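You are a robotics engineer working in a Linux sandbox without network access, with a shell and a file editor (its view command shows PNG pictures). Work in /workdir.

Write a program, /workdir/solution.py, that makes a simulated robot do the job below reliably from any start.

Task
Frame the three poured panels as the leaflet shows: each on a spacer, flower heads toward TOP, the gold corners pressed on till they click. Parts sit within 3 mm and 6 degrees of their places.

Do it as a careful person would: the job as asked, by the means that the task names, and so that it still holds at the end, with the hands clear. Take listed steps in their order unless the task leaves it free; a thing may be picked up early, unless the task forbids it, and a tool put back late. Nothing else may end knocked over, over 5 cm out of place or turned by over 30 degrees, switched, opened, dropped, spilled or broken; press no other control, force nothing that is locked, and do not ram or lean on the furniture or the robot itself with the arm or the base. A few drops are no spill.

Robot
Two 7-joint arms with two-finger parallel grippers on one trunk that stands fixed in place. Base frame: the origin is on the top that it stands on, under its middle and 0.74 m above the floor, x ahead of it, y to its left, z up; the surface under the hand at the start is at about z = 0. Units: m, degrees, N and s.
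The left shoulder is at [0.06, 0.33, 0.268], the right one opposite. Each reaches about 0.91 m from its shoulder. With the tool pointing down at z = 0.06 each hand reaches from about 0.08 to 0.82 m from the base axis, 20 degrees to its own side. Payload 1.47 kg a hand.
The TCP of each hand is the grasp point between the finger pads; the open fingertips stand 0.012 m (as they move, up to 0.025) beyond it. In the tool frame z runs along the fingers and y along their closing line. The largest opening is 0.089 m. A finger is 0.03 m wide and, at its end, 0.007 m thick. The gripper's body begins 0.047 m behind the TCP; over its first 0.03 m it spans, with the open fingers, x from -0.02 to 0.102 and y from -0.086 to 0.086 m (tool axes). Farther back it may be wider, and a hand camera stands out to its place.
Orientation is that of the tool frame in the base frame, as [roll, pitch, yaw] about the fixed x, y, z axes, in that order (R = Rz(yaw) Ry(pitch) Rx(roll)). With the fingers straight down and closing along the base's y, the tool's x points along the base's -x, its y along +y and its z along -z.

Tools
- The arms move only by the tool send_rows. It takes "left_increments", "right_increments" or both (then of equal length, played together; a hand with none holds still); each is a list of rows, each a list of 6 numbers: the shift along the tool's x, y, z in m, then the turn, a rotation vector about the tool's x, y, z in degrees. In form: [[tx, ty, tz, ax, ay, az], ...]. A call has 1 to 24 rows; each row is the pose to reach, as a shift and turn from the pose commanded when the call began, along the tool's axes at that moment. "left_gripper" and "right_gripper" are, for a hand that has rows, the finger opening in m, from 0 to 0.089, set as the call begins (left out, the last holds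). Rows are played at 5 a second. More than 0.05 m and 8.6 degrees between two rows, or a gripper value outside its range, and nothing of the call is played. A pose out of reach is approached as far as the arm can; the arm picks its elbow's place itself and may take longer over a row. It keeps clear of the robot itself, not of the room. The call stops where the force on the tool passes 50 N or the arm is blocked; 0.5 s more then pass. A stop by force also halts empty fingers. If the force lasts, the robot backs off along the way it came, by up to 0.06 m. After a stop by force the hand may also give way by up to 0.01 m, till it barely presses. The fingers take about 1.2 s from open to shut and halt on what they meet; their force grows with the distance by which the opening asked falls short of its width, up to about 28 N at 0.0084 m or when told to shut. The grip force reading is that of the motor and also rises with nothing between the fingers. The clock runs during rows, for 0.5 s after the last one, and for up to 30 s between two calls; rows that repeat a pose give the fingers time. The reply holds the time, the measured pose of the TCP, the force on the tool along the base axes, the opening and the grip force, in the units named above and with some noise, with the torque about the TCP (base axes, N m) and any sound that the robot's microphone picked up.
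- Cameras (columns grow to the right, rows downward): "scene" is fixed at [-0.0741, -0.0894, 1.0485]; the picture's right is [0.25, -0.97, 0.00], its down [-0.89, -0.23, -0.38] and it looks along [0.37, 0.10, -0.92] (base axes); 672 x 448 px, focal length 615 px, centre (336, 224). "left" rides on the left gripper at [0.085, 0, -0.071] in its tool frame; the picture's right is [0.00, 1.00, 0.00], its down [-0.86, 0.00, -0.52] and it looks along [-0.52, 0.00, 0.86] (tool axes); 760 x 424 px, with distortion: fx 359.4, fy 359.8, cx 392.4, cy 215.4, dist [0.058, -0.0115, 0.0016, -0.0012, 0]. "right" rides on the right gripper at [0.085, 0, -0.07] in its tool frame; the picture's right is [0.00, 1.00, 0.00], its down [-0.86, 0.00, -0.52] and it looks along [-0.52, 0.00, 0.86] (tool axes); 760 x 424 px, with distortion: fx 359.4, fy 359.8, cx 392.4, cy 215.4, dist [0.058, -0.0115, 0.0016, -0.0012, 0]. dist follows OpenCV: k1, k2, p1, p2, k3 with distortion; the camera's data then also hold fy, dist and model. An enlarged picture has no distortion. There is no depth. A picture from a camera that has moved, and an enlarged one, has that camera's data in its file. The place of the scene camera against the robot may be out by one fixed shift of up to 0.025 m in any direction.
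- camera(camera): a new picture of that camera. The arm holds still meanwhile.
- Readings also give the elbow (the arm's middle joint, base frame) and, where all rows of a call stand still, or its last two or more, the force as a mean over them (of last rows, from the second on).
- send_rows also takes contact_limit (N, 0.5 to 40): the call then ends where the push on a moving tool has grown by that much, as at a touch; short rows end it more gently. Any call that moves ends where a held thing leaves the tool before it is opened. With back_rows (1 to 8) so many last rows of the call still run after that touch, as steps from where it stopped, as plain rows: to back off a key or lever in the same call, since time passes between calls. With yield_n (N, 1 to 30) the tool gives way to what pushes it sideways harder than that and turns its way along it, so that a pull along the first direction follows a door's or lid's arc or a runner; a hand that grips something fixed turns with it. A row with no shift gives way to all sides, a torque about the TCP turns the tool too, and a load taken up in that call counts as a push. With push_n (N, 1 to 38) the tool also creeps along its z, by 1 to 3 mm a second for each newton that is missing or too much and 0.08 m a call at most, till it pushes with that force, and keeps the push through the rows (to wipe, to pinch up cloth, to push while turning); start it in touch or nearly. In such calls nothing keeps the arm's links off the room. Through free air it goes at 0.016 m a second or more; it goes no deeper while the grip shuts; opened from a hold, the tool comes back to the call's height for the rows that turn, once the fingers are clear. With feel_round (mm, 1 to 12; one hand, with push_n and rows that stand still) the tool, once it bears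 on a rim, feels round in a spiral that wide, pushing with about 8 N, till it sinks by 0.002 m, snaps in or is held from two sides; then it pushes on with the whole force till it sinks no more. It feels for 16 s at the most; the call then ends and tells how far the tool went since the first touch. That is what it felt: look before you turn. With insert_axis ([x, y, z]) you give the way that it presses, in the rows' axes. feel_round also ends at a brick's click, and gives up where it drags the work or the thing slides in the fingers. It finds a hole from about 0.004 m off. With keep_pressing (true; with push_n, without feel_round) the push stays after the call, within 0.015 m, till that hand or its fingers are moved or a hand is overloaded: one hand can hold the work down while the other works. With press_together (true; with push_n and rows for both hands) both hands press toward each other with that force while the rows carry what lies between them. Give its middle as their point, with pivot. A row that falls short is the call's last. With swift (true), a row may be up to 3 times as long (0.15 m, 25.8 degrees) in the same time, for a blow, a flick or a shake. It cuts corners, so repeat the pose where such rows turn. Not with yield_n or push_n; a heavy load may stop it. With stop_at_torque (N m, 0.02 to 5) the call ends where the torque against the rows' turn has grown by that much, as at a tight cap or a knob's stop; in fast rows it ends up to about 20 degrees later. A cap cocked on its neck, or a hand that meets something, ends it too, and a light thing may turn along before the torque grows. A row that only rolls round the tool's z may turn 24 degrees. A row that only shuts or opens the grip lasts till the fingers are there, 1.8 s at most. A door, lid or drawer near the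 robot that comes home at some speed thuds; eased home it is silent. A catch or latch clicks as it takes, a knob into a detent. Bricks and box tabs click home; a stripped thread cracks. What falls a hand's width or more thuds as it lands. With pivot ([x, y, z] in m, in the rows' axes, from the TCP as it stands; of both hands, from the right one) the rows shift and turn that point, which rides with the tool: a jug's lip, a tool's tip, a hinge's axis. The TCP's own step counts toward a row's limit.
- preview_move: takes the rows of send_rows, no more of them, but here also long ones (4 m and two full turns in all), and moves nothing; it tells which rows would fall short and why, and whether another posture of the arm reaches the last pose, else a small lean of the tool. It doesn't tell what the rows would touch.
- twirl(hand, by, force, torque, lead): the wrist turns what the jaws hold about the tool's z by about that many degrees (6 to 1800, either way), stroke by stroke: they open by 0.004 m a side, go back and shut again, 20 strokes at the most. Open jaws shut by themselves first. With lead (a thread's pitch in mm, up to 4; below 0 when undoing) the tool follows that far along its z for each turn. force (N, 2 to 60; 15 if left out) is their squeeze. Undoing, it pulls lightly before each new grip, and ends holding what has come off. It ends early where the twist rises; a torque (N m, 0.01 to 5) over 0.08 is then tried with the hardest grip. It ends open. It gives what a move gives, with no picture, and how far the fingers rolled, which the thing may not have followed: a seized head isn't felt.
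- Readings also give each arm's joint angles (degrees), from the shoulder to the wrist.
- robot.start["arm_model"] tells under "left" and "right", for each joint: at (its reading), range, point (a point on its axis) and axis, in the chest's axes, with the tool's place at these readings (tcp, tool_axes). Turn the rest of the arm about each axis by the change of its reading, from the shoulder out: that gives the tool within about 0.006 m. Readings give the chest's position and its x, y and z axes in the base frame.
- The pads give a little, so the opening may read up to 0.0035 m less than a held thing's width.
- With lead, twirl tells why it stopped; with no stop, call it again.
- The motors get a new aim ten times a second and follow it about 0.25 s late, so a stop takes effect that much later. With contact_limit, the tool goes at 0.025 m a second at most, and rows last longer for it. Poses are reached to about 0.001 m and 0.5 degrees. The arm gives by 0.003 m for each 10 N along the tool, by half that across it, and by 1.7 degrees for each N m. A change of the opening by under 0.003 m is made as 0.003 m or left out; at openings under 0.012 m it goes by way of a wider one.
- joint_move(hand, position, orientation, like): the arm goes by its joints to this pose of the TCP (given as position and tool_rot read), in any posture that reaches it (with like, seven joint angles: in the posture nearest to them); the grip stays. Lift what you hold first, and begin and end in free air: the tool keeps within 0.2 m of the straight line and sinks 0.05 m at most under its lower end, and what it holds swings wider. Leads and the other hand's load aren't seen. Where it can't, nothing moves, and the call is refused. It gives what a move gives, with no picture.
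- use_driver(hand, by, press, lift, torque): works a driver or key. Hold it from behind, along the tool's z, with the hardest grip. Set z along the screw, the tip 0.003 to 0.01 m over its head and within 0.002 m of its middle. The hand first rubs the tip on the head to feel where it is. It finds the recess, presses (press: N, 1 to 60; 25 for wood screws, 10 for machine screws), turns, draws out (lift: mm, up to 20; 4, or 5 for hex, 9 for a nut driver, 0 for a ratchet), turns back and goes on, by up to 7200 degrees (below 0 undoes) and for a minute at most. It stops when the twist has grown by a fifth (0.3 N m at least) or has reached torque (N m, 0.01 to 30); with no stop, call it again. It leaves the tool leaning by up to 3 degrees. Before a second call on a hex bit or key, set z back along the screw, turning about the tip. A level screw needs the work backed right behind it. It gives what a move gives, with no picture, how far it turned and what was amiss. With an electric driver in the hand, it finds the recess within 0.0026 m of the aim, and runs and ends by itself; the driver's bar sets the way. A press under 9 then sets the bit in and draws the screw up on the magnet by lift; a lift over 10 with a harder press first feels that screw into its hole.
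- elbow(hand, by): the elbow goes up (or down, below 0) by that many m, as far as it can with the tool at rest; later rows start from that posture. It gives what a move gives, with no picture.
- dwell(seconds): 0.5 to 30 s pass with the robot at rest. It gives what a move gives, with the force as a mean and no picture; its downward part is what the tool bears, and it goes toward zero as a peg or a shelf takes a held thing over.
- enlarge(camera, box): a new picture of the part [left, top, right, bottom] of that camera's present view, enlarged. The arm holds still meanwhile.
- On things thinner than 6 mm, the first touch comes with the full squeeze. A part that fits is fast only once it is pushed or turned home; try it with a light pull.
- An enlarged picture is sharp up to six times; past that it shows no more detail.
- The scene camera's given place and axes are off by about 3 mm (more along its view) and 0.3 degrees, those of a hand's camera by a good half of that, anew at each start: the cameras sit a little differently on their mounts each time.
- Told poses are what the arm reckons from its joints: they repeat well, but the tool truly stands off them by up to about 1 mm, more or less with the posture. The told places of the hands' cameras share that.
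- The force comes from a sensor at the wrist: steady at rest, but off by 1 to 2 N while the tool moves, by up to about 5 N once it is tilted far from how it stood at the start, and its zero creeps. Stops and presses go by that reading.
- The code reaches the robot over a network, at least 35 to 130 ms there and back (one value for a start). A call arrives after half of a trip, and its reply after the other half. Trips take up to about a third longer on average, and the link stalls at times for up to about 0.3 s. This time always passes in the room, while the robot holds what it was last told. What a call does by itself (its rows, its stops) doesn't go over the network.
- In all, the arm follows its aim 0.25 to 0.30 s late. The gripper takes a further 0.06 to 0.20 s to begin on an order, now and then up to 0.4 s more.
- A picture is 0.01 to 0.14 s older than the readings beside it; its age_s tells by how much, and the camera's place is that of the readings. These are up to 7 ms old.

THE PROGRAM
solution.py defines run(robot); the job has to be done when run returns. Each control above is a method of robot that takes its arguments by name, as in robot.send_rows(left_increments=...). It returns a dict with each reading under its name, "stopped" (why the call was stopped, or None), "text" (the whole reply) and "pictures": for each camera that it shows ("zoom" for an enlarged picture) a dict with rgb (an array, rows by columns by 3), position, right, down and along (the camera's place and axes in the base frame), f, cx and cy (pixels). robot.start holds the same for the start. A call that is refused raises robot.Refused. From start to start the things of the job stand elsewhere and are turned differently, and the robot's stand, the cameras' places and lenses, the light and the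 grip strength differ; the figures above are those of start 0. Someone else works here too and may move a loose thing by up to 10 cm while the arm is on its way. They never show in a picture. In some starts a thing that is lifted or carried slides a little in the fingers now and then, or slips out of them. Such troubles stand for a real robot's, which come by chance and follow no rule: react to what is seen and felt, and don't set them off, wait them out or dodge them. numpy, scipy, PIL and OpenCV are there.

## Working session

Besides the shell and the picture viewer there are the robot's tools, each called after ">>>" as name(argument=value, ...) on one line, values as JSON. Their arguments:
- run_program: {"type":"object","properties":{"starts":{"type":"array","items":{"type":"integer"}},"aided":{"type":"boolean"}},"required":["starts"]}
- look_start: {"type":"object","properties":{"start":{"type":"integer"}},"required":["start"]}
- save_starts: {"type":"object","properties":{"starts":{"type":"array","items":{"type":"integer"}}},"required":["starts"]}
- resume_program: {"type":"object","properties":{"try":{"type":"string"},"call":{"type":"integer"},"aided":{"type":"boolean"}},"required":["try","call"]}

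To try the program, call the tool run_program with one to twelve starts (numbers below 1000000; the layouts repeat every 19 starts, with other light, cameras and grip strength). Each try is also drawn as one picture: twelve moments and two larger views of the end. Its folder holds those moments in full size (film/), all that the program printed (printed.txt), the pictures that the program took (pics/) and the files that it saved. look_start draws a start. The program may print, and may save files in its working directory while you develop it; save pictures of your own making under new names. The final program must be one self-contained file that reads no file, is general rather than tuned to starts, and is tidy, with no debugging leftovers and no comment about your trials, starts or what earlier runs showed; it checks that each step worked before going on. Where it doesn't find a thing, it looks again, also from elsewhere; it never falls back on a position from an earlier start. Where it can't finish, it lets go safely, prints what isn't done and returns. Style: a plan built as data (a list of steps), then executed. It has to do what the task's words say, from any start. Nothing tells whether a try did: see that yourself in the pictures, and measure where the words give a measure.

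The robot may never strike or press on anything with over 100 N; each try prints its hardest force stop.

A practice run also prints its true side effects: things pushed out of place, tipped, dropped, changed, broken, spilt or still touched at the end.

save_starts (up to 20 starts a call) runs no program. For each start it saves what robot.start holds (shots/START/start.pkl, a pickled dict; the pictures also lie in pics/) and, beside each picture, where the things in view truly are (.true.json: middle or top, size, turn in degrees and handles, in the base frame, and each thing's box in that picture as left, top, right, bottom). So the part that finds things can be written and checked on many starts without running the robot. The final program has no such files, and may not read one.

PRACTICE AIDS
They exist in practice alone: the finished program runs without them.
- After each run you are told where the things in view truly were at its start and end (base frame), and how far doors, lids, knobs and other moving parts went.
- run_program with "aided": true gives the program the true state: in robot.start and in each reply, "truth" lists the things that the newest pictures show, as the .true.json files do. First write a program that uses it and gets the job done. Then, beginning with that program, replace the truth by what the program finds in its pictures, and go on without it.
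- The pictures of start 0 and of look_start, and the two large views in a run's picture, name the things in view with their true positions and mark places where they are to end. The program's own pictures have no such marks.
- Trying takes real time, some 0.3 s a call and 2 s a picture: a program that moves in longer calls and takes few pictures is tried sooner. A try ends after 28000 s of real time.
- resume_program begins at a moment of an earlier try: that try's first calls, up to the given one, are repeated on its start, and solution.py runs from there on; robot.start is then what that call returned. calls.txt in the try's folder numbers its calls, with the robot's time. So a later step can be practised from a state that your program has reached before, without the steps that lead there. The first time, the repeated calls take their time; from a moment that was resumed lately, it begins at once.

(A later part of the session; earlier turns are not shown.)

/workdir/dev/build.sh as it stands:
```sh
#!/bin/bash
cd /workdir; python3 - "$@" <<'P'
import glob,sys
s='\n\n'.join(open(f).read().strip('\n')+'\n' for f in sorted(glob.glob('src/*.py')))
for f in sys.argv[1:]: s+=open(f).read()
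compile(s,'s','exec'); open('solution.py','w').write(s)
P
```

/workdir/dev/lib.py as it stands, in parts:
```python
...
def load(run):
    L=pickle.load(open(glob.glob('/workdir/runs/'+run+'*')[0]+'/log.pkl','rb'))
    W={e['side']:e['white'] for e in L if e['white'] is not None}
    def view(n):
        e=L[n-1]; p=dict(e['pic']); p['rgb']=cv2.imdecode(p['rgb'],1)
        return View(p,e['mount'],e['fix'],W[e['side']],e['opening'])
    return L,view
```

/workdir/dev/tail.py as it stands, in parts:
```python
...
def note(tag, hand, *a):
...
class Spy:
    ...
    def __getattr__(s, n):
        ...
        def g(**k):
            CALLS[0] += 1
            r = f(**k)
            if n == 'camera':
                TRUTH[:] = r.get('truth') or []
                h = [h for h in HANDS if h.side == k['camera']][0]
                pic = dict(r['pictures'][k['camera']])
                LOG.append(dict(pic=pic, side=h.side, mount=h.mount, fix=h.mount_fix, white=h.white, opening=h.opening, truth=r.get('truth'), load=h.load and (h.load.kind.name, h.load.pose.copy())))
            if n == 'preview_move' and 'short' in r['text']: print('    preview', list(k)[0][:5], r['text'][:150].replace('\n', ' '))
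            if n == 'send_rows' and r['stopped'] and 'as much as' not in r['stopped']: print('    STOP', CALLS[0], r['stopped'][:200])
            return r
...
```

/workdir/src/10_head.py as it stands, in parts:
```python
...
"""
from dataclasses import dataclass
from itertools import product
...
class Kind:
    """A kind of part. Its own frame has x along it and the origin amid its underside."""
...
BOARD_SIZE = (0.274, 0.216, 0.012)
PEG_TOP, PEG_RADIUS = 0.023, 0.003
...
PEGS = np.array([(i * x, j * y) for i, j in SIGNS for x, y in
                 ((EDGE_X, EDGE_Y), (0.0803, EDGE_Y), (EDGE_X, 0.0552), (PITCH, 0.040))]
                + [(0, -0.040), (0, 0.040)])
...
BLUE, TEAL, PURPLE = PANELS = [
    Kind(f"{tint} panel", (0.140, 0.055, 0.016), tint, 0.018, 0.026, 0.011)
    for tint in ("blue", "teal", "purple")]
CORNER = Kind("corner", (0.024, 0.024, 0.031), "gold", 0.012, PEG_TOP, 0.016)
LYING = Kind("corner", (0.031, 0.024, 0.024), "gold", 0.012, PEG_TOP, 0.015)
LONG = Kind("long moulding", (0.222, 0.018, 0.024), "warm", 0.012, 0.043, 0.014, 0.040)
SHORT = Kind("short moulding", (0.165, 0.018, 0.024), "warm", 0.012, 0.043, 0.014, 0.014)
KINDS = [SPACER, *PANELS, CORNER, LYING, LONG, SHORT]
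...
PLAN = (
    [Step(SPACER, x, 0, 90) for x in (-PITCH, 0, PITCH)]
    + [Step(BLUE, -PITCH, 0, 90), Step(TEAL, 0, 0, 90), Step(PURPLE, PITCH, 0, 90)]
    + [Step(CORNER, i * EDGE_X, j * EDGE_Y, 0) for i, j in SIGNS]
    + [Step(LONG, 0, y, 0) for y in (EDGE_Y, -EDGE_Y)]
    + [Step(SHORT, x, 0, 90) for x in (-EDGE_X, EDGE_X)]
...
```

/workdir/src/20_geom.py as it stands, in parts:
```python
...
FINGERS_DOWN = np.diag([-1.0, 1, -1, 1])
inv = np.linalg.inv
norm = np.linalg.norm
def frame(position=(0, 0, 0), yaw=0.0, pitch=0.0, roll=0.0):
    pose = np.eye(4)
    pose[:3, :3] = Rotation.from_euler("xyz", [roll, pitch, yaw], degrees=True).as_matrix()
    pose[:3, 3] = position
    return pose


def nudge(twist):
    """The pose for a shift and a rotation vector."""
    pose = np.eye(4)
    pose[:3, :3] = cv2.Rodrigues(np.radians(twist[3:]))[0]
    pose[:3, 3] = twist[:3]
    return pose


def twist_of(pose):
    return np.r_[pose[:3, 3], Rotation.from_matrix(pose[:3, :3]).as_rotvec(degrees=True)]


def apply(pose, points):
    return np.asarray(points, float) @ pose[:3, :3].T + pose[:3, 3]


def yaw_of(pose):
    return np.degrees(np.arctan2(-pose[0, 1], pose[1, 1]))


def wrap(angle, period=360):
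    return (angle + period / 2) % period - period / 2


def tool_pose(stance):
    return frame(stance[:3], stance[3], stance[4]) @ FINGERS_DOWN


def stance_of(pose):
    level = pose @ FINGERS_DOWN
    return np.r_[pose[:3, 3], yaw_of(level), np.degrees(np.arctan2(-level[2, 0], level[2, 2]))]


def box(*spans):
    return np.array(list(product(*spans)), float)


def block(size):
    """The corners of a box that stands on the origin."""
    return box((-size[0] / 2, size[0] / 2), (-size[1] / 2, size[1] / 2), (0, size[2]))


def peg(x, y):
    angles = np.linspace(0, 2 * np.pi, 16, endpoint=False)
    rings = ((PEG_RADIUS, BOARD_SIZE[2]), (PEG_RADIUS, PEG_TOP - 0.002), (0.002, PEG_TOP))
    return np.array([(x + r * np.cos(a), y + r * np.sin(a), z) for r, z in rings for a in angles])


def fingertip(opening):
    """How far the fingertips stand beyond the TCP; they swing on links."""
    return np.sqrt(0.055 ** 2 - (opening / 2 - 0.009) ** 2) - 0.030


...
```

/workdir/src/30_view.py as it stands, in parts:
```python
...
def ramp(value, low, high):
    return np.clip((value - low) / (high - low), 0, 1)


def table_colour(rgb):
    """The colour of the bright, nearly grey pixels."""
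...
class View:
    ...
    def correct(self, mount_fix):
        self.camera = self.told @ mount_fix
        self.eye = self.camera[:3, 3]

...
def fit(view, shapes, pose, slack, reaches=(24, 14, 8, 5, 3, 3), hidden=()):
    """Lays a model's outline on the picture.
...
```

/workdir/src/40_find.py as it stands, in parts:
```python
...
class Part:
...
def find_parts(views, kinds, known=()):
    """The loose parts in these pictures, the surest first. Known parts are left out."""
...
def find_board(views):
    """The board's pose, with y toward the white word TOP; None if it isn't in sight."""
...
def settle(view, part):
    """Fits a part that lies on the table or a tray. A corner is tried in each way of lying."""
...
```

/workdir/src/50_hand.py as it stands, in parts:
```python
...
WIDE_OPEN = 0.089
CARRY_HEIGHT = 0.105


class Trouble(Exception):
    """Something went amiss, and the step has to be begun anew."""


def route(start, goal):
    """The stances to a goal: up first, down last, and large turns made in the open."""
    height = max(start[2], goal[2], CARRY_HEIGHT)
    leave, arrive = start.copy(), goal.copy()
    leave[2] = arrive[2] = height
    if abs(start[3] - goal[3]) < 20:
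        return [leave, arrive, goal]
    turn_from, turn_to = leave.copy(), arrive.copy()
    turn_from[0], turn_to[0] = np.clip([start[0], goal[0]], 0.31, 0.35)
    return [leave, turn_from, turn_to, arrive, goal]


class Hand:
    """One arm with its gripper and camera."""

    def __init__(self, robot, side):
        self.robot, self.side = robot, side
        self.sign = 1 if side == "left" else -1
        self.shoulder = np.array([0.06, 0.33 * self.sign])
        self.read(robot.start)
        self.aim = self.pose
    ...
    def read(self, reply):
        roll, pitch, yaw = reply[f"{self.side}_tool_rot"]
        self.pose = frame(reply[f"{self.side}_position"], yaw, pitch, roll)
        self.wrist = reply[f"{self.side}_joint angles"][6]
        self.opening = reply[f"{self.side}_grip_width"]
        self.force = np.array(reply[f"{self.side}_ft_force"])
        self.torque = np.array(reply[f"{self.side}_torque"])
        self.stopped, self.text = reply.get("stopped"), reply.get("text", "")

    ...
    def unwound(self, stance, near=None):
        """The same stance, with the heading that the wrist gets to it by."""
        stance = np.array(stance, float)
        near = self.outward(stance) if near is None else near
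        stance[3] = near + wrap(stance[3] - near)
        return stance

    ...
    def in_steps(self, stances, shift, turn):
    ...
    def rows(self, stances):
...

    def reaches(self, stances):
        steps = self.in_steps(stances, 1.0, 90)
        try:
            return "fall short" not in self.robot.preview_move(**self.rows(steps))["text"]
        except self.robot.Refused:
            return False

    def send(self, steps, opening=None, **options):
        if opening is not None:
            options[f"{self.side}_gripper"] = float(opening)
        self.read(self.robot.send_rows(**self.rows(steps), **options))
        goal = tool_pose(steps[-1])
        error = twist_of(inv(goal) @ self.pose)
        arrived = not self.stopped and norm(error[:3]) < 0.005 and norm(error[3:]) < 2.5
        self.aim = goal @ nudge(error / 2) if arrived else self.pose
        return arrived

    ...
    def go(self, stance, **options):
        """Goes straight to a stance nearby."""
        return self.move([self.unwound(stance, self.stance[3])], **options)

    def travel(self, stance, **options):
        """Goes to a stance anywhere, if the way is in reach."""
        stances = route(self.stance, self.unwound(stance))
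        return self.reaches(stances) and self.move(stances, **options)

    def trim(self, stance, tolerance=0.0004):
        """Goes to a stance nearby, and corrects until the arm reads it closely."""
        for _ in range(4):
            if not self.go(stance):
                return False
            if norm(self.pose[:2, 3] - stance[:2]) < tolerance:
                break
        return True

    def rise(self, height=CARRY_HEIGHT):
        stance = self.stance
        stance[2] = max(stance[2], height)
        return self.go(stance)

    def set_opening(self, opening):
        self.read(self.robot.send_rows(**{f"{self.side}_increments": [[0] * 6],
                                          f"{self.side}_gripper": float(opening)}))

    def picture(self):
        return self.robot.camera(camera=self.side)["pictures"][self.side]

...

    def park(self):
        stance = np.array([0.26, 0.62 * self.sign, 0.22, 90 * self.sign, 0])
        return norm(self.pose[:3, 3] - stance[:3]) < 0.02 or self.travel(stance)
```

```bash
cd /workdir; python3 - <<'E'
p='src/50_hand.py'; s=open(p).read()
a=s.index('def route'); b=s.index('class Hand')
s=s[:a]+'''def route(start, goal):
    """The stances to a goal: up first, down last, and long ways and turns made in the open."""
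    leave, arrive = start.copy(), goal.copy()
    leave[2], arrive[2] = max(start[2], CARRY_HEIGHT), max(goal[2], CARRY_HEIGHT)
    if abs(start[3] - goal[3]) < 30 and norm(start[:2] - goal[:2]) < 0.15:
        return [leave, arrive, goal]
    turn_from, turn_to = leave.copy(), arrive.copy()
    for stance in (turn_from, turn_to):
        stance[0], stance[4] = np.clip(stance[0], 0.30, 0.35), 0
    return [leave, turn_from, turn_to, arrive, goal]


'''+s[b:]
s=s.replace('''CARRY_HEIGHT = 0.105
''','''CARRY_HEIGHT = 0.11
# With the elbow up: how far the tool is from the shoulder, and joints 2, 4 and 6 for that.
POSTURES = np.array([(0.18, -65, 178, 66), (0.27, -33, 164, 49), (0.36, -14, 149, 45),
                     (0.55, 21, 106, 53), (0.64, 40, 77, 64), (0.71, 62, 39, 79)])
''')
a=s.index('    def travel'); b=s.index('    def trim')
s=s[:a]+'''    def swing(self, stance):
        """Goes to a stance by the joints, which keeps the arm from winding itself up."""
        outward, pose = self.outward(stance), tool_pose(stance)
        reach = norm(stance[:2] - self.shoulder)
        second, fourth, sixth = (np.interp(reach, POSTURES[:, 0], p) for p in POSTURES.T[1:])
        like = [self.sign * (180 - outward), second, 0, fourth, 0, sixth,
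                self.sign * (stance[3] - outward)]
        angles = Rotation.from_matrix(pose[:3, :3]).as_euler("xyz", degrees=True)
        try:
            self.read(self.robot.joint_move(hand=self.side, position=pose[:3, 3].tolist(),
                                            orientation=angles.tolist(),
                                            like=[float(angle) for angle in like]))
        except self.robot.Refused:
            return False
        self.aim = self.pose if self.stopped else pose
        return not self.stopped

    def travel(self, stance, opening=None):
        """Goes to a stance anywhere; False if it can't be reached."""
        *way, goal = route(self.stance, self.unwound(stance))
        if self.stance[2] < CARRY_HEIGHT - 0.01 and not self.go(way[0]):
            return False
        if opening is not None and abs(opening - self.opening) > 0.003:
            self.set_opening(opening)
        for step in self.in_steps(way[1:], 0.25, 360):
            if not self.swing(self.unwound(step)) and self.stopped:
                return False
        there = norm(twist_of(inv(self.aim) @ tool_pose(way[-1])) * (100, 100, 100, 1, 1, 1)) < 1
        return there and (goal[2] >= CARRY_HEIGHT or self.go(goal))

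'''+s[b:]
open(p,'w').write(s)
E
cat > dev/x1.py <<'E'

np.set_printoptions(precision=0, suppress=True, linewidth=200)
import re
def run(robot):
    class H(Hand):
        def read(s, r): Hand.read(s, r); s.j=np.array(r[s.side+'_joint angles']); s.el=np.array(r[s.side+'_elbow'])*1000
    L,R=H(robot,'left'),H(robot,'right')
    for h in (L,R):
        st=h.stance; h.go([min(st[0],.3),st[1],.22,st[3],0])
    def code(t):
        if 'fall short' not in t: return '.'
        return ('B' if "body" in t else 'J'+re.search(r'joint ([\d, ]+) at',t).group(1).replace(', ','') if 'at its end' in t else '?')+('' if 'another' in t else '!')
    for A,B in ((L,R),(R,L)):
      B.park(); print('park',B.j)
      for bear in (10*A.sign,-35*A.sign):
        print(A.side,'bearing',bear)
        for rel in (15,90,180,270,345):
            at=lambda r,z,lean: np.r_[A.shoulder+r*np.array([np.cos(np.radians(bear)),np.sin(np.radians(bear))]),z,bear+rel,lean]
            ok=A.travel(at(.28,.12,0),opening=.045); o=[]
            for z,lean in ((.032,0),(.12,20)):
                for r in (.14,.16,.18,.20,.22,.25):
                    o.append(code(robot.preview_move(**A.rows([at(r,.12,lean),at(r,z,lean)]))['text']))
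                o.append('|')
            print('%3d'%rel,ok,' '.join('%-3s'%c for c in o),A.j[[0,2,4,6]])
E
dev/build.sh dev/x1.py
```

```text
(no output)
```

>>> run_program(starts=[13], aided=true)

```text
start 13: the program ran to its end; ended at 114 s after 292 calls; force stops 0; side effects: none; picture: runs/015_start13/film.png
truly, at the start (base frame, m): backing board middle [0.263, 0.008, 0.012], turned 90.0 degrees; spacer block middle [0.232, -0.21, 0.011], turned -90.0 degrees; blue canvas panel middle [0.385, -0.38, 0.012], turned -90.0 degrees; spacer block middle [0.232, -0.295, 0.011], turned -90.0 degrees; teal canvas panel middle [0.385, -0.21, 0.012], turned -90.0 degrees; spacer block middle [0.232, -0.38, 0.011], turned -90.0 degrees; purple canvas panel middle [0.385, -0.295, 0.012], turned -90.0 degrees; long moulding middle [0.312, 0.425, 0.016], turned -180.0 degrees; long moulding middle [0.312, 0.377, 0.016], turned -180.0 degrees; short moulding middle [0.312, 0.329, 0.016], turned -180.0 degrees; short moulding middle [0.312, 0.281, 0.016], turned -180.0 degrees; corner block middle [0.222, 0.228, 0.021], turned -90.0 degrees; corner block middle [0.282, 0.228, 0.021], turned -90.0 degrees; corner block middle [0.322, 0.234, 0.016], turned 82.0 degrees; corner block middle [0.402, 0.228, 0.021], turned -90.0 degrees; triptych leaflet middle [0.599, 0.015, 0.133], turned -90.0 degrees
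truly, at the end (base frame, m): backing board middle [0.263, 0.008, 0.012], turned 90.0 degrees; spacer block middle [0.232, -0.21, 0.011], turned -90.0 degrees; blue canvas panel middle [0.385, -0.38, 0.012], turned -90.0 degrees; spacer block middle [0.232, -0.295, 0.011], turned -90.0 degrees; teal canvas panel middle [0.385, -0.21, 0.012], turned -90.0 degrees; purple canvas panel middle [0.385, -0.295, 0.012], turned -90.0 degrees; long moulding middle [0.312, 0.425, 0.016], turned -180.0 degrees; long moulding middle [0.312, 0.377, 0.016], turned -180.0 degrees; short moulding middle [0.312, 0.329, 0.016], turned -180.0 degrees; short moulding middle [0.312, 0.281, 0.016], turned -180.0 degrees; corner block middle [0.222, 0.228, 0.021], turned -90.0 degrees; corner block middle [0.402, 0.228, 0.021], turned -90.0 degrees; panel tray middle [0.317, -0.295, 0.006], turned -90.0 degrees; yellow t-shirt middle [0.265, 0.605, 0.022], its own corners (two of the hem, then the upper outer ends) [[0.315, 0.629, 0.003], [0.261, 0.599, 0.002], [0.232, 0.667, 0.001], [0.309, 0.49, 0.001]], the middle of its top edge [0.219, 0.57, 0.002], 22% lying open; triptych leaflet middle [0.599, 0.015, 0.133], turned -90.0 degrees; moulding tray middle [0.312, 0.325, 0.006], turned -90.0 degrees
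park [ -45.  -23.  -10.  140.   -4.   62. -142.]
left bearing 10
 15 True B!  B!  .   .   .   .   |   .   .   .   .   .   .   |   [  -7.   -3.   -2. -163.]
 90 True B!  J24 .   .   .   .   |   B!  .   .   .   .   .   |   [-10.   0.   0. -90.]
180 True J24 J24 .   .   .   .   |   J24! J24! J4  J24 J4  .   |   [-10.  -0.   0.  -0.]
270 True B!  J24 .   .   .   .   |   B!  .   .   .   .   .   |   [-11.   1.   1.  89.]
345 True B!  B!  B   B   .   .   |   .   .   .   .   .   .   |   [-12.   2.   1. 164.]
left bearing -35
 15 True B!  B!  .   .   .   .   |   .   .   .   .   .   .   |   [  36.   -0.   -1. -164.]
 90 True B!  J24 .   .   .   .   |   .   .   .   .   .   .   |   [ 34.   1.   1. -90.]
180 True J24 J24 .   .   .   .   |   J24! J24! J4  J24 J4  .   |   [36. -1. -1.  1.]
270 True B!  J24 .   .   .   .   |   .   .   .   .   .   .   |   [33.  2.  1. 89.]
345 True B!  B!  B   B   .   .   |   .   .   .   .   .   .   |   [ 32.   4.   2. 163.]
park [ -44.  -23.  -10.  140.   -4.   62. -142.]
right bearing -10
 15 True B!  B!  B   B   .   .   |   .   .   .   .   .   .   |   [-13.   4.   2. 164.]
 90 True B!  J24 .   .   .   .   |   B!  .   .   .   .   .   |   [-10.   0.  -0.  90.]
180 True J24 J24 .   .   .   .   |   J24! J24! J4  J24 J4  .   |   [-10.  -0.  -0.   0.]
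270 True B!  J24 .   .   .   .   |   B!  .   .   .   .   .   |   [ -8.  -2.  -1. -89.]
345 True B!  B!  .   .   .   .   |   .   .   .   .   .   .   |   [  -7.   -3.   -2. -164.]
right bearing 35
 15 True B!  B!  B   B   .   .   |   .   .   .   .   .   .   |   [ 31.   4.   3. 163.]
 90 True B!  J24 .   .   .   .   |   .   .   .   .   .   .   |   [32.  3.  2. 88.]
180 True J24 J24 .   .   .   .   |   J24! J24! J4  J24 J4  .   |   [36. -1. -1.  1.]
270 True B!  J24 .   .   .   .   |   .   .   .   .   .   .   |   [ 35.   0.   0. -90.]
345 True B!  B!  .   .   .   .   |   .   .   .   .   .   .   |   [  36.   -1.   -1. -165.]
```

```bash
cd /workdir; python3 - <<'E'
p='src/10_head.py'; s=open(p).read()
s=s.replace('tint, 0.018, 0.026, 0.011)','tint, 0.020, 0.026, 0.011)')
s=s.replace('''LYING = Kind("corner", (0.031, 0.024, 0.024), "gold", 0.012, PEG_TOP, 0.015)
''','''LYING = replace(CORNER, size=(0.033, 0.024, 0.024), bite=0.015)
CROSSWISE = replace(LYING, size=(0.024, 0.033, 0.024))
''')
s=s.replace('import dataclass','import dataclass, replace')
open(p,'w').write(s)
p='src/50_hand.py'; s=open(p).read()
a=s.index('    def reaches'); b=s.index('    def send')
s=s[:a]+'''    def preview(self, stances):
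        return self.robot.preview_move(**self.rows(stances))["text"]

    def can_stand(self, stance):
        """Whether any posture of the arm reaches the stance."""
        text = self.preview([self.unwound(stance)])
        return "fall short" not in text or "another posture" in text

'''+s[b:]
a=s.index('    def park')
s=s[:a]+'''    def park(self):
        stance = np.array([0.26, 0.62 * self.sign, 0.22, 90 * self.sign, 0])
        return norm(self.pose[:3, 3] - stance[:3]) < 0.02 or self.travel(stance)

    def strain(self, stance):
        """How awkward a stance is: far off, cramped, at the wrist's end or near the leaflet."""
        pose = tool_pose(stance)
        reach = norm(apply(pose, (0, 0, -0.247))[:2] - self.shoulder)
        twist = abs(wrap(stance[3] - self.outward(stance)))
        body = apply(pose, BODY)
        leaflet = (body[:, 0] - LEAFLET_LEAN * body[:, 2]).max()
        post = norm(body[:, None, :2] - POSTS, axis=2).min()
        return ((reach / 0.6) ** 4 + 4 * ramp(reach, 0.195, 0.15) + 4 * ramp(reach, 0.68, 0.74)
                + 0.3 * (twist / 180) ** 2 + ramp(twist, 160, 178)
                + 3 * ramp(leaflet, 0.46, 0.56) + 4 * ramp(post, 0.11, 0.04))
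'''
s=s.replace('''class Trouble''','''POSTS = np.array([(0.06, 0.33), (0.02, 0), (0.06, -0.33)])  # the robot's columns and its mast
LEAFLET_LEAN = 0.73  # the leaflet stands at the back and leans away by this much
BODY = np.vstack([box((-0.02, 0.04), (-0.06, 0.06), (-0.047,)), box((0.11,), (-0.03, 0.03), (-0.055,)),
                  box((-0.015, 0.015), (-0.03, 0.03), (0.025,))])


class Trouble''').replace('''79)])


POSTS''','''79)])
POSTS''')
open(p,'w').write(s)
E
cat > src/60_job.py <<'E'
# ------------------------------------------------------------------ the job

SURVEY = {"right": (-0.705, -0.525, -0.345, -0.165), "left": (0.485, 0.305, 0.125)}
HOVER = 0.058  # height of a held part's underside while its place is measured
TIP_LEANS = (60, -30)


@dataclass(frozen=True)
class Way:
    """A way to carry a part: the hand, the turns of part and place to it, and the grip."""
    hand: Hand
    first: int
    second: int
    shift: float
    lean: float

    def held(self, part):
        """The part with its x along the hand's heading."""
        kind = CROSSWISE if part.kind is LYING and self.first % 180 else part.kind
        return Part(kind, part.pose @ frame(yaw=self.first))

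    def grasp(self, part):
        kind = part.kind
        tips = kind.size[2] - kind.bite + 0.015 * abs(np.sin(np.radians(self.lean)))
        pose = part.pose @ frame((-kind.hold - self.shift, 0, tips), pitch=self.lean)
        return stance_of(pose @ frame((0, 0, fingertip(kind.size[1]))) @ FINGERS_DOWN)


def lookout(part, turn):
    """The stance whose camera has the whole of a part straight below, between open fingers."""
    pose, length = part.pose @ frame(yaw=turn), part.kind.size[0]
    x, y, _ = apply(pose, (0.056 - max(length / 2 - 0.055, 0), 0, 0))
    return np.array([x, y, 0.105 + 0.18 * length, yaw_of(pose), 20])


def elbow_room(stance, width, others):
    """The gap between other parts and the outsides of fingers that are shut on this width."""
    sides = box(np.linspace(-0.015, 0.015, 5), (-1, 1), (0,))
    fingers = np.vstack([sides * (1, width / 2 + out, 1) for out in (0.002, 0.008)])
    points = apply(tool_pose(stance), fingers + (0, 0, fingertip(width)))
    gaps = [(np.abs(apply(inv(part.pose), points)[:, :2]) - np.divide(part.kind.size[:2], 2)).max(1).min()
            for part in others]
    return min(gaps, default=1)


class Job:
    def __init__(self, robot):
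        self.hands = [Hand(robot, side) for side in SURVEY]
        self.board = None
        self.loose = []
        self.done = []
        self.stage = None
        self.barred = set()

    def place_of(self, step):
        return self.board @ frame((step.x, step.y, step.kind.seat), step.yaw)

    @property
    def placed(self):
        return [Part(step.kind, self.place_of(step)) for step in self.done]

    def clear_for(self, hand):
        for other in self.hands:
            if other is not hand and not other.park():
                raise Trouble(f"the {other.side} arm can't get out of the way")

    # ---- looking

    def survey(self):
        views = []
        for hand in self.hands:
            self.clear_for(hand)
            pictures = [hand.picture() for y in SURVEY[hand.side]
                        if hand.travel([0.3, y, 0.26, 90 * hand.sign, 20], opening=WIDE_OPEN)]
            if hand.white is None:
                hand.white = np.median([table_colour(p["rgb"]) for p in pictures], 0)
            views += [hand.view(picture) for picture in pictures]
        if self.board is None:
            self.board = find_board(views)
        self.loose = find_parts(views, KINDS, self.placed)

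    def board_shapes(self):
        return [(block(BOARD_SIZE), "dark", 0.25)] + [(peg(*place), "warm", 1) for place in PEGS]

    def calibrate(self, hand):
        """Finds how the camera truly sits on the hand, from the board seen from three sides."""
        self.clear_for(hand)
        middle, views = self.board[:3, 3], []
        for turn in (-120, 0, 120):
            stance = np.r_[middle[:2], 0.19, hand.outward(middle) + turn, 20]
            if hand.travel(stance):
                views.append(hand.view())
        shapes = self.board_shapes()
        fits = [fit(view, shapes, self.board, (0.005, 0.005, 0.003, 0.3, 0.3, 2), (16, 10, 6, 3, 3))
                for view in views]

        def moved(values):
            return self.board @ frame((*values[6:8], 0), values[8])

        def errors(values):
            for view in views:
                view.correct(nudge(values[:6]))
            return np.concatenate(
                [found.edges.errors(view, moved(values)) * np.sqrt(found.edges.weights)
                 for view, found in zip(views, fits)] + [values[:3] / 0.002, values[3:6] / 0.2])

        scale = [0.001] * 3 + [0.1] * 3 + [0.001, 0.001, 0.1]
        values = least_squares(errors, np.zeros(9), loss="soft_l1", f_scale=0.7, x_scale=scale).x
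        hand.mount_fix, self.board = nudge(values[:6]), moved(values)
        note("calib", hand, values, fits)

    # ---- taking

    def ways(self, part, place):
        """All ways to bring a part to a place, the easiest first, each with its two stances."""
        square, ways = part.kind.tint == "gold", []
        turns = range(0, 360, 90 if square else 180)
        others = [other for other in self.loose if other is not part]
        for options in product(self.hands, turns, turns, (0,) if square else (0, 0.015), (0, 15, -15)):
            way = Way(*options)
            period = 360 if part.kind in PANELS else 90 if part.kind is CORNER else 180
            if (way.first - way.second) % period or way in self.barred:
                continue
            held = way.held(part)
            take, put = way.grasp(held), way.grasp(Part(held.kind, place @ frame(yaw=way.second)))
            cost = (way.hand.strain(take) + way.hand.strain(put) + 20 * way.shift + abs(way.lean) / 10
                    + (held.kind is CROSSWISE)
                    + 6 * ramp(elbow_room(take, held.kind.size[1], others), 0.007, 0))
            ways.append((cost, way, take, put))
        return sorted(ways, key=lambda item: item[0])

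    def choose(self, part, place):
        for cost, way, take, put in self.ways(part, place)[:24]:
            self.clear_for(way.hand)
            if way.hand.can_stand(take) and way.hand.can_stand(put):
                note("way", way.hand, part.kind.name, way.first, way.second, way.shift, way.lean, round(cost, 1))
                return way
        raise Trouble(f"no arm can bring the {part.kind.name} to its place")

    def sight(self, hand, part, turn):
        turns = range(0, 360, 90 if part.kind.tint == "gold" else 180)
        stances = sorted(((hand.strain(lookout(part, t)) + 0.5 * (t != turn), t) for t in turns))
        if not any(hand.travel(lookout(part, t), opening=WIDE_OPEN) for _, t in stances):
            raise Trouble("couldn't get there")
        view = hand.view()
        kinds = [kind for kind in KINDS if kind.tint == part.kind.tint]
        seen = [other for other in find_parts([view], kinds, self.placed) if other.kind.name == part.kind.name]
        if not seen:
            raise Trouble("not seen")
        found, share = settle(view, min(seen, key=part.gap))
        note("sight", hand, view, found, share)
        part.kind, part.pose = found.kind, found.pose

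    def take(self, hand, part, stance, opening):
        above = stance + (0, 0, 0.04, 0, 0)
        if not hand.travel(above, opening=opening):
            raise Trouble("couldn't get above")
        hand.trim(above, 0.001)
        if not hand.go(stance, contact_limit=6):
            hand.rise()
            raise Trouble("bump")
        hand.set_opening(0)
        note("grip", hand)
        if abs(hand.opening - part.kind.size[1]) > 0.003:
            hand.set_opening(opening)
            hand.rise()
            raise Trouble("missed")
        centred = (inv(hand.pose) @ part.pose)[:3, 3] * (1, 0, 1)
        hand.load = Part(part.kind, frame(centred, pitch=-stance[4]) @ FINGERS_DOWN)

    # ---- placing

    def seat(self, hand, step, turn):
        kind = step.kind

        def stance_at(height):
            place = self.board @ frame((step.x, step.y, height), step.yaw + turn)
            return stance_of(place @ inv(hand.load.pose))

        if not hand.travel(stance_at(HOVER)):
            raise Trouble("carry " + str(hand.stopped))
        view = hand.view()
        held = fit_held(view, hand.load)
        before = hand.load.pose
        hand.load.pose = inv(view.tool) @ held.pose
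        hidden = [part.solid for part in self.placed] + [apply(held.pose, block(kind.size))]
        board = fit(view, self.board_shapes(), self.board, (0.002, 0.002, 0, 0, 0, 0.5), (12, 6, 3, 3), hidden)
        note("hover", hand, view, held, board, before, self.board)
        self.board = board.pose
        self.insert(hand, kind, stance_at)
        hand.set_opening(kind.size[1] + 0.006)
        hand.load = None
        hand.rise()
        self.done.append(step)
        note("placed", hand, Part(kind, self.place_of(step)))

    def do(self, step):
        for part in [part for part in self.loose if part.kind.name == step.kind.name][:1]:
            way = self.choose(part, self.place_of(step))
            self.sight(way.hand, part, way.first)
            if part.kind is step.kind:
                way = self.choose(part, self.place_of(step))
                held = way.held(part)
                self.take(way.hand, held, way.grasp(held), held.kind.size[1] + 0.012)
                self.loose = [other for other in self.loose if other is not part]
                self.seat(way.hand, step, way.second)


def fit_held(view, load):
    kind, pose = load.kind, view.tool @ load.pose
    if kind is CORNER:
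        top = block(kind.size) * (1, 1, 0.02) + (0, 0, 0.98 * kind.size[2])
        return fit(view, [(top, kind.tint, 1)], pose, (0.0007, 0.0005, 0.001, 0, 0, 0.3), (12, 8, 5, 3, 3))
    return fit(view, [(block(kind.size), kind.tint, 1)], pose,
               (0.003, 0.0005, 0.002, 0, 1, 0.3), (16, 10, 6, 3, 3))


def run(robot):
    job = Job(robot)
    for hand in job.hands:
        stance = hand.stance
        hand.go([min(stance[0], 0.3), stance[1], 0.22, stance[3], 0])
    job.survey()
    for hand in job.hands[::-1]:
        job.calibrate(hand)
    job.loose.sort(key=lambda p: p.kind is LYING)
    for step in PLAN:
        for _ in range(2):
            try:
                job.do(step)
                break
            except Trouble as trouble:
                print(step.kind.name, trouble)
    for hand in job.hands:
        hand.park()
E
cat > dev/x2.py <<'E'

SEEN=set()
def insert(self, hand, kind, stance_at):
    def off(h,dx,dy):
        st=stance_at(h); st[:2]+=(frame(yaw=st[3])[:2,:2]@(dx,dy))*1e-3; return st
    def rep(tag):
        d=hand.pose[:3,:3].T@(hand.pose[:3,3]-stance_at(kind.seat)[:3])*1000
        return '%s %s F%s'%(tag,d.round(1),(hand.pose[:3,:3].T@hand.force).round(0))
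    key=kind.name.split()[-1] if 'moulding' not in kind.name else kind.name
    if key not in SEEN and kind is not CORNER:
        SEEN.add(key)
        for dx,dy in ((0,0),(1,0),(-1,0),(0,1),(0,-1),(2,0),(0,2)):
            hand.trim(off(kind.entry+.004,dx,dy),.0003); o=[rep('at')[:-10]]
            hand.go(off(kind.seat-.003,dx,dy),contact_limit=6,shift=.003); o.append(rep('| c6'))
            if hand.pose[2,3]-stance_at(kind.seat)[2]>.002:
                hand.send([hand.stance]*8,push_n=8,yield_n=2); o.append(rep('| py'))
            print(kind.name,dx,dy,*o)
            hand.go(off(kind.entry+.004,0,0)*(0,0,1,0,0)+hand.stance*(1,1,0,1,1),shift=.004)
            view=hand.view(); hand.load.pose=inv(view.tool)@fit_held(view,hand.load).pose
    hand.trim(stance_at(kind.entry+.004)); o=[rep('at')]
    hand.go(stance_at(kind.seat-.003),contact_limit=6,shift=.003); o.append(rep('| c6'))
    if kind is CORNER:
        hand.send([hand.stance]*3,push_n=25,feel_round=3); o.append(rep('| feel')); print(hand.text[-420:])
    elif hand.pose[2,3]-stance_at(kind.seat)[2]>.002:
        hand.send([hand.stance]*8,push_n=8,yield_n=2); o.append(rep('| py'))
    print(kind.name,*o)
Job.insert=insert
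E
sed -i "s/if n == 'preview_move' and 'short' in r\['text'\]:/if n == 'preview_move' and 'no clear' in r['text']:/" dev/tail.py
dev/build.sh dev/tail.py dev/x2.py
```

```text
(no output)
```

>>> run_program(starts=[13], aided=true)

```text
start 13: the program ran to its end; ended at 855 s after 684 calls; force stops 0; side effects: none; picture: runs/016_start13/film.png
truly, at the start (base frame, m): backing board middle [0.263, 0.008, 0.012], turned 90.0 degrees; spacer block middle [0.232, -0.21, 0.011], turned -90.0 degrees; blue canvas panel middle [0.385, -0.38, 0.012], turned -90.0 degrees; spacer block middle [0.232, -0.295, 0.011], turned -90.0 degrees; teal canvas panel middle [0.385, -0.21, 0.012], turned -90.0 degrees; spacer block middle [0.232, -0.38, 0.011], turned -90.0 degrees; purple canvas panel middle [0.385, -0.295, 0.012], turned -90.0 degrees; long moulding middle [0.312, 0.425, 0.016], turned -180.0 degrees; long moulding middle [0.312, 0.377, 0.016], turned -180.0 degrees; short moulding middle [0.312, 0.329, 0.016], turned -180.0 degrees; short moulding middle [0.312, 0.281, 0.016], turned -180.0 degrees; corner block middle [0.222, 0.228, 0.021], turned -90.0 degrees; corner block middle [0.282, 0.228, 0.021], turned -90.0 degrees; corner block middle [0.322, 0.234, 0.016], turned 82.0 degrees; corner block middle [0.402, 0.228, 0.021], turned -90.0 degrees; triptych leaflet middle [0.599, 0.015, 0.133], turned -90.0 degrees
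truly, at the end (base frame, m): backing board middle [0.262, 0.008, 0.012], turned 90.0 degrees; blue canvas panel middle [0.262, -0.063, 0.028], turned 90.0 degrees; teal canvas panel middle [0.262, 0.008, 0.028], turned 90.0 degrees; purple canvas panel middle [0.262, 0.079, 0.028], turned 90.0 degrees; long moulding middle [0.167, 0.007, 0.024], turned -90.0 degrees; long moulding middle [0.358, 0.007, 0.045], turned -90.0 degrees; short moulding middle [0.264, 0.131, 0.045], turned 179.0 degrees; corner block middle [0.167, -0.116, 0.029], turned 180.0 degrees; corner block middle [0.322, 0.233, 0.016], turned 80.0 degrees; corner block middle [0.357, 0.131, 0.029], turned -90.0 degrees; yellow t-shirt middle [0.265, 0.605, 0.022], its own corners (two of the hem, then the upper outer ends) [[0.315, 0.629, 0.003], [0.261, 0.599, 0.002], [0.232, 0.667, 0.001], [0.309, 0.49, 0.001]], the middle of its top edge [0.219, 0.57, 0.002], 22% lying open; moulding tray middle [0.312, 0.325, 0.006], turned -90.0 degrees; panel tray middle [0.317, -0.295, 0.006], turned -90.0 degrees
 18.1
542 L hover  pic 67 held [ 0.5 -0.4 -0.7 -0.  -0.   0.1] 84 0.98 err [-0.6  1. ] yaw -0 tilt 0 | board [ 0.  0. -0.] 0 0.00
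long moulding at [  0.5   0.  -35.3] F[-0. -0.  0.] | c6 [  0.1  -0.1 -14.8] F[ 0. -0. -2.] | py [ -0.3   0.4 -14.7] F[ 1. -0. -6.]
549 L placed long moulding err [ 0.4 -1. ] yaw -0 tilt 7 z [0.02, 0.07]
551 L way    short moulding 180 0 0 0 0.6
556 L sight  short moulding [0.31 0.28] share 1.00 err [-0.1 -0.7] yaw 0 tilt 0 z [0.004, 0.028]
558 L way    short moulding 180 0 0 0 0.5
short moulding bump
567 L way    short moulding 180 0 0 0 0.5
572 L sight  short moulding [0.31 0.28] share 0.99 err [-0.  -0.5] yaw 0 tilt 0 z [0.004, 0.028]
574 L way    short moulding 180 0 0 0 0.5
581 L grip   18.1
587 L hover  pic 71 held [ 0.6 -0.4 -0.5 -0.   0.1  0.1] 85 0.90 err [0.3 0.3] yaw -0 tilt 0 | board [ 0.  0. -0.] 0 0.00
short moulding 0 0 at [ -0.5  -0.  -35.1] F[-0 | c6 [ -0.4   0.6 -33.7] F[ 0. -0. -0.] | py [  0.1   1.6 -28.3] F[-2. -0. -5.]
short moulding 1 0 at [ -2.2   0.  -35.4] F[-0 | c6 [ -2.1   0.3 -31.9] F[-0.  0.  0.] | py [ -1.4   0.9 -23.7] F[-1.  1. -4.]
short moulding -1 0 at [ -1.    0.7 -35.1] F[-0 | c6 [ -0.8  -0.1 -30.4] F[-0.  0.  0.] | py [ -0.6   1.  -25.3] F[-2. -2. -8.]
short moulding 0 1 at [ -3.3   0.9 -34. ] F[-0 | c6 [ -3.2   1.  -30.9] F[-0.  0.  0.] | py [ -2.7   1.9 -27.9] F[-1. -0. -6.]
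short moulding 0 -1 at [ -4.8   0.1 -34.7] F[ 0 | c6 [ -3.9  -0.  -30.4] F[-0.  0.  0.] | py [ -3.9   1.  -29.3] F[-1.  1. -7.]
short moulding 2 0 at [ -6.8   0.3 -34.6] F[-0 | c6 [ -6.5   0.7 -30.7] F[-0.  0.  0.] | py [ -6.6   1.  -29.5] F[-2. -1. -8.]
short moulding 0 2 at [ -5.5   1.6 -33.9] F[-0 | c6 [ -5.1   2.  -31. ] F[0. 0. 0.] | py [ -5.2   3.  -30.7] F[-2. -1. -8.]
short moulding at [ -6.2  -0.2 -33.2] F[-0.  0.  0.] | c6 [ -6.2   0.1 -31. ] F[-1.  0. -1.] | py [ -6.2   0.4 -30.5] F[-1. -0. -7.]
648 L placed short moulding err [ 2.3 -2.1] yaw -1 tilt 9 z [0.02, 0.07]
650 L way    short moulding 180 0 0 0 0.1
656 L sight  short moulding [0.31 0.33] share 0.99 err [ 0.3 -0.7] yaw 0 tilt 0 z [0.004, 0.028]
658 L way    short moulding 180 0 0 0 0.1
665 L grip   18.1
670 L hover  pic 81 held [ 0.2 -0.4 -0.5 -0.   0.   0.1] 88 0.95 err [0.8 0.4] yaw 0 tilt 0 | board [-0.2  0.  -0. ] 1 1.00
short moulding at [  0.6   0.  -34.7] F[ 0. -0.  0.] | c6 [  0.6   0.1 -33.4] F[0. 0. 0.] | py [  1.8   0.5 -26.9] F[ 0.  0. -4.]
679 L placed short moulding err [-1.8 -0.1] yaw 1 tilt 9 z [0.02, 0.07]
cpu 13 calls 684 pics 82
```

```bash
cd /workdir; cut -c1-200 runs/016_start13/printed.txt | grep -v " way \| grip " | head -75
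```

```text
 48 L calib  [ 0.9  2.1  1.2 -0.2  0.1  0. ] [0.99 0.95 0.96]
 67 R calib  [-1.4  0.9 -0.3 -0.2 -0.   0. ] [0.95 0.94 0.98]
 74 R sight  spacer [ 0.23 -0.3 ] share 1.00 err [ 0.9 -0.9] yaw -0 tilt 0 z [0.004, 0.018]
 90 R hover  pic 15 held [-0.8 -0.4 -0.5  0.  -0.1 -0.2] 90 0.95 err [-0.4 -0. ] yaw -0 tilt 0 | board [-0.1  0.4 -0.1] 248 0.83
spacer 0 0 at [  0.1  -0.1 -14.7] F[-0 | c6 [ 0.6 -0.4  0.3] F[ 0. -0. -1.]
spacer 1 0 at [ -0.8  -0.  -15.5] F | c6 [-0.1 -0.5  0.5] F[ 1. -0. -1.]
spacer -1 0 at [  1.   -0.2 -14.8] F[-0 | c6 [ 1.2 -0.2 -7.2] F[-0. -0.  0.] | py [ 1.  -0.3  0.6] F[-1.  0. -7.]
spacer 0 1 at [  0.2   0.7 -14.6] F | c6 [-0.3  1.6 -8.7] F[-0.  0. -1.] | py [0.1 0.5 0.6] F[-2. -0. -9.]
spacer 0 -1 at [ -0.2  -1.2 -15. ] F | c6 [-0.5 -1.5 -8.6] F[-0. -0. -1.] | py [ 0.3 -1.7 -8.4] F[-1. -0. -7.]
spacer 2 0 at [ -2.5  -0.2 -14.9] F | c6 [-0.9  0.4  0.4] F[ 0. -0. -0.]
spacer 0 2 at [  0.1   2.4 -15.7] F[-0 | c6 [ 0.2  2.3 -8.3] F[ 0.  0. -1.] | py [-0.1  1.   0.9] F[-1.  2. -9.]
spacer at [ -0.4  -0.5 -14.8] F[-0. -0.  0.] | c6 [ 0.5 -0.7 -8.3] F[ 0.  0. -0.] | py [ 0.7 -0.7 -8.3] F[-1.  0. -7.]
145 R placed spacer err [ 0.  -0.8] yaw -1 tilt 5 z [0.012, 0.037]
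153 R sight  spacer [ 0.23 -0.38] share 0.99 err [-0.2 -0.1] yaw -0 tilt 0 z [0.004, 0.018]
170 R hover  pic 25 held [ 0.4 -0.4 -0.5  0.  -0.3 -0.1] 89 0.96 err [-0.9  0.3] yaw -0 tilt 0 | board [-2.1  1.  -0.1] 305 0.91
spacer at [  0.1   0.2 -14.8] F[-0.  0.  0.] | c6 [ 0.5 -1.   0.4] F[-0.  0. -0.]
175 R placed spacer err [-0.5  0.2] yaw -0 tilt 0 z [0.012, 0.026]
182 R sight  spacer [ 0.23 -0.21] share 1.00 err [ 0.2 -0.3] yaw -0 tilt 0 z [0.004, 0.018]
199 R hover  pic 28 held [-0.1 -0.4 -0.4 -0.  -0.1 -0.2] 121 0.97 err [-0.7  0.6] yaw -1 tilt 0 | board [-0.1 -0.1  0. ] 154 0.92
spacer at [  0.3   0.1 -14.8] F[-0. -0.  0.] | c6 [ 0.4 -0.5  0.4] F[ 0. -0. -1.]
207 R placed spacer err [0.  0.3] yaw -0 tilt 0 z [0.012, 0.026]
215 R sight  blue panel [ 0.39 -0.38] share 0.87 err [-0.4  0.4] yaw -0 tilt 0 z [0.004, 0.02]
230 R hover  pic 31 held [-0.8 -0.3 -0.2 -0.   0.3 -0. ] 158 0.92 err [-0.5 -0.4] yaw 0 tilt 0 | board [ 0.6 -1.2  0. ] 111 0.93
blue panel 0 0 at [ 0.8  0.4 -9.7] F[ 0 | c6 [-0.3  0.3  0.3] F[ 0. -1. -1.]
blue panel 1 0 at [ -0.9  -0.  -10.3] F[ 0 | c6 [-0.8  0.4 -4. ] F[ 0. -0. -1.] | py [-0.8 -0.1  0.1] F[-1.  1. -4.]
blue panel -1 0 at [  1.2   0.  -10.5] F[-0 | c6 [0.7 0.4 0.3] F[ 0. -0. -1.]
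blue panel 0 1 at [ 0.1  1.2 -9.9] F[ 0 | c6 [-0.8  1.  -4.2] F[ 0. -1. -1.] | py [-0.3  1.1  0.4] F[ 2. -1. -7.]
blue panel 0 -1 at [ -0.4  -1.2 -10.1] F[-0 | c6 [-0.  -0.1  0.2] F[ 0. -0. -0.]
blue panel 2 0 at [-2.   0.3 -9.9] F | c6 [-2.1  0.2 -4.6] F[ 0. -0. -0.] | py [-1.  -0.5  0. ] F[ 4. -3. -7.]
blue panel 0 2 at [ -0.1   1.9 -10.4] F[-0 | c6 [-0.5  1.7 -4.8] F[ 0. -1. -1.] | py [-0.1  1.1  0. ] F[  4.  -5. -11.]
blue panel at [ 0.2 -0.4 -9.7] F[0. 0. 1.] | c6 [-0.1  0.1  0.2] F[ 1. -0. -0.]
280 R placed blue panel err [-0.2 -0.7] yaw -0 tilt 0 z [0.02, 0.036]
287 R sight  teal panel [ 0.39 -0.21] share 0.71 err [-0.3  0.3] yaw -0 tilt 0 z [0.004, 0.02]
301 R hover  pic 41 held [-1.3 -0.3 -0.1  0.   0.4 -0.1] 135 0.78 err [-0.4 -0.6] yaw -0 tilt 0 | board [ 0.1  0.2 -0. ] 250 0.95
teal panel at [-0.2  0.2 -9.8] F[ 0. -0.  0.] | c6 [-0.3  0.2  0.1] F[ 0. -0. -1.]
306 R placed teal panel err [ 0.4 -0.7] yaw -0 tilt 0 z [0.02, 0.036]
314 R sight  purple panel [ 0.39 -0.29] share 0.79 err [-0.4  0.2] yaw -0 tilt 0 z [0.004, 0.02]
329 R hover  pic 44 held [-0.6 -0.4 -0.1  0.   0.1 -0. ] 152 0.88 err [-0.3 -0.8] yaw -1 tilt 0 | board [-0.3  0.3 -0. ] 123 0.95
purple panel at [  0.3  -0.2 -10. ] F[-0. -0.  1.] | c6 [-0.2  0.4  0.5] F[ 1. -0. -1.]
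337 R placed purple panel err [ 0.1 -0.9] yaw -0 tilt 0 z [0.02, 0.036]
350 L sight  corner [0.28 0.23] share 0.66 err [-0.1 -0.5] yaw -1 tilt 0 z [0.004, 0.038]
367 L hover  pic 47 held [ 1.2  0.   3.1  0.  -0.   0. ] 15 0.50 err [0.9 0.4] yaw 1 tilt 0 | board [0.2 0.  0.3] 201 0.90
    STOP 370 stopped in row 3 (left hand): it sank and bears again, or is held from two sides; the commanded pose is now the measured one
2, -141.8]
right_elbow: [0.008, -0.2901, 0.558]
left joints allow a turn about the tool's z of: [180.0, -240.0]
the left tool went since the first touch: [-0.0008, 0.0009, -0.0098]
chest position: [-0.0001, -0.0, 0.268]
chest axes: [[1.0, 0.0, 0.0], [0.0, 1.0, 0.0], [0.0, 0.0, 1.0]]
heard: snap
stopped in row 3 (left hand): it sank and bears again, or is held from two sides; the commanded pose is now the measured one
corner at [  0.1   0.1 -15. ] F[-0.  0.  0.] | c6 [ -0.5  -0.1 -12.8] F[-1.  1. -0.] | feel [-1.3  0.7 -3. ] F[-1.  1. -1.]
373 L placed corner err [ 1.  -0.3] yaw -0 tilt 0 z [0.012, 0.046]
382 L sight  corner [0.22 0.23] share 0.57 err [-0.1  0.1] yaw -0 tilt 0 z [0.004, 0.038]
399 L hover  pic 50 held [ 1.1 -0.   2.7  0.   0.   0. ] 12 0.41 err [-0.  -0.2] yaw -0 tilt 0 | board [ 0.7 -0.9  0. ] 156 0.64
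    STOP 403 stopped in row 3 (left hand): it sank and bears again, or is held from two sides; the commanded pose is now the measured one
2, -141.7]
right_elbow: [0.008, -0.2901, 0.558]
left joints allow a turn about the tool's z of: [200.0, -220.0]
the left tool went since the first touch: [-0.0002, 0.0026, -0.0115]
chest position: [-0.0001, -0.0, 0.268]
chest axes: [[1.0, 0.0, 0.0], [0.0, 1.0, 0.0], [0.0, 0.0, 1.0]]
heard: snap
stopped in row 3 (left hand): it sank and bears again, or is held from two sides; the commanded pose is now the measured one
corner at [  0.1   0.1 -15. ] F[ 0. -0.  0.] | c6 [  0.4   0.6 -13.6] F[-0. -0.  1.] | feel [-2.2  0.7 -2.1] F[ 1.  1. -2.]
406 L placed corner err [ 1.7 -1.3] yaw -0 tilt 0 z [0.012, 0.046]
415 L sight  corner [0.4  0.23] share 0.96 err [-0.   0.3] yaw 0 tilt 0 z [0.004, 0.038]
427 L hover  pic 53 held [ 1.2 -0.   3.   0.   0.  -0. ] 15 0.52 err [0.1 0.9] yaw -0 tilt 0 | board [-0.4 -1.9 -0.1] 149 0.81
    STOP 430 stopped in row 3 (left hand): it sank and bears again, or is held from two sides; the commanded pose is now the measured one
.2, -141.7]
right_elbow: [0.008, -0.2901, 0.558]
left joints allow a turn about the tool's z of: [210.0, -140.0]
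the left tool went since the first touch: [-0.005, 0.0014, -0.0113]
chest position: [-0.0001, -0.0, 0.268]
chest axes: [[1.0, 0.0, 0.0], [0.0, 1.0, 0.0], [0.0, 0.0, 1.0]]
```

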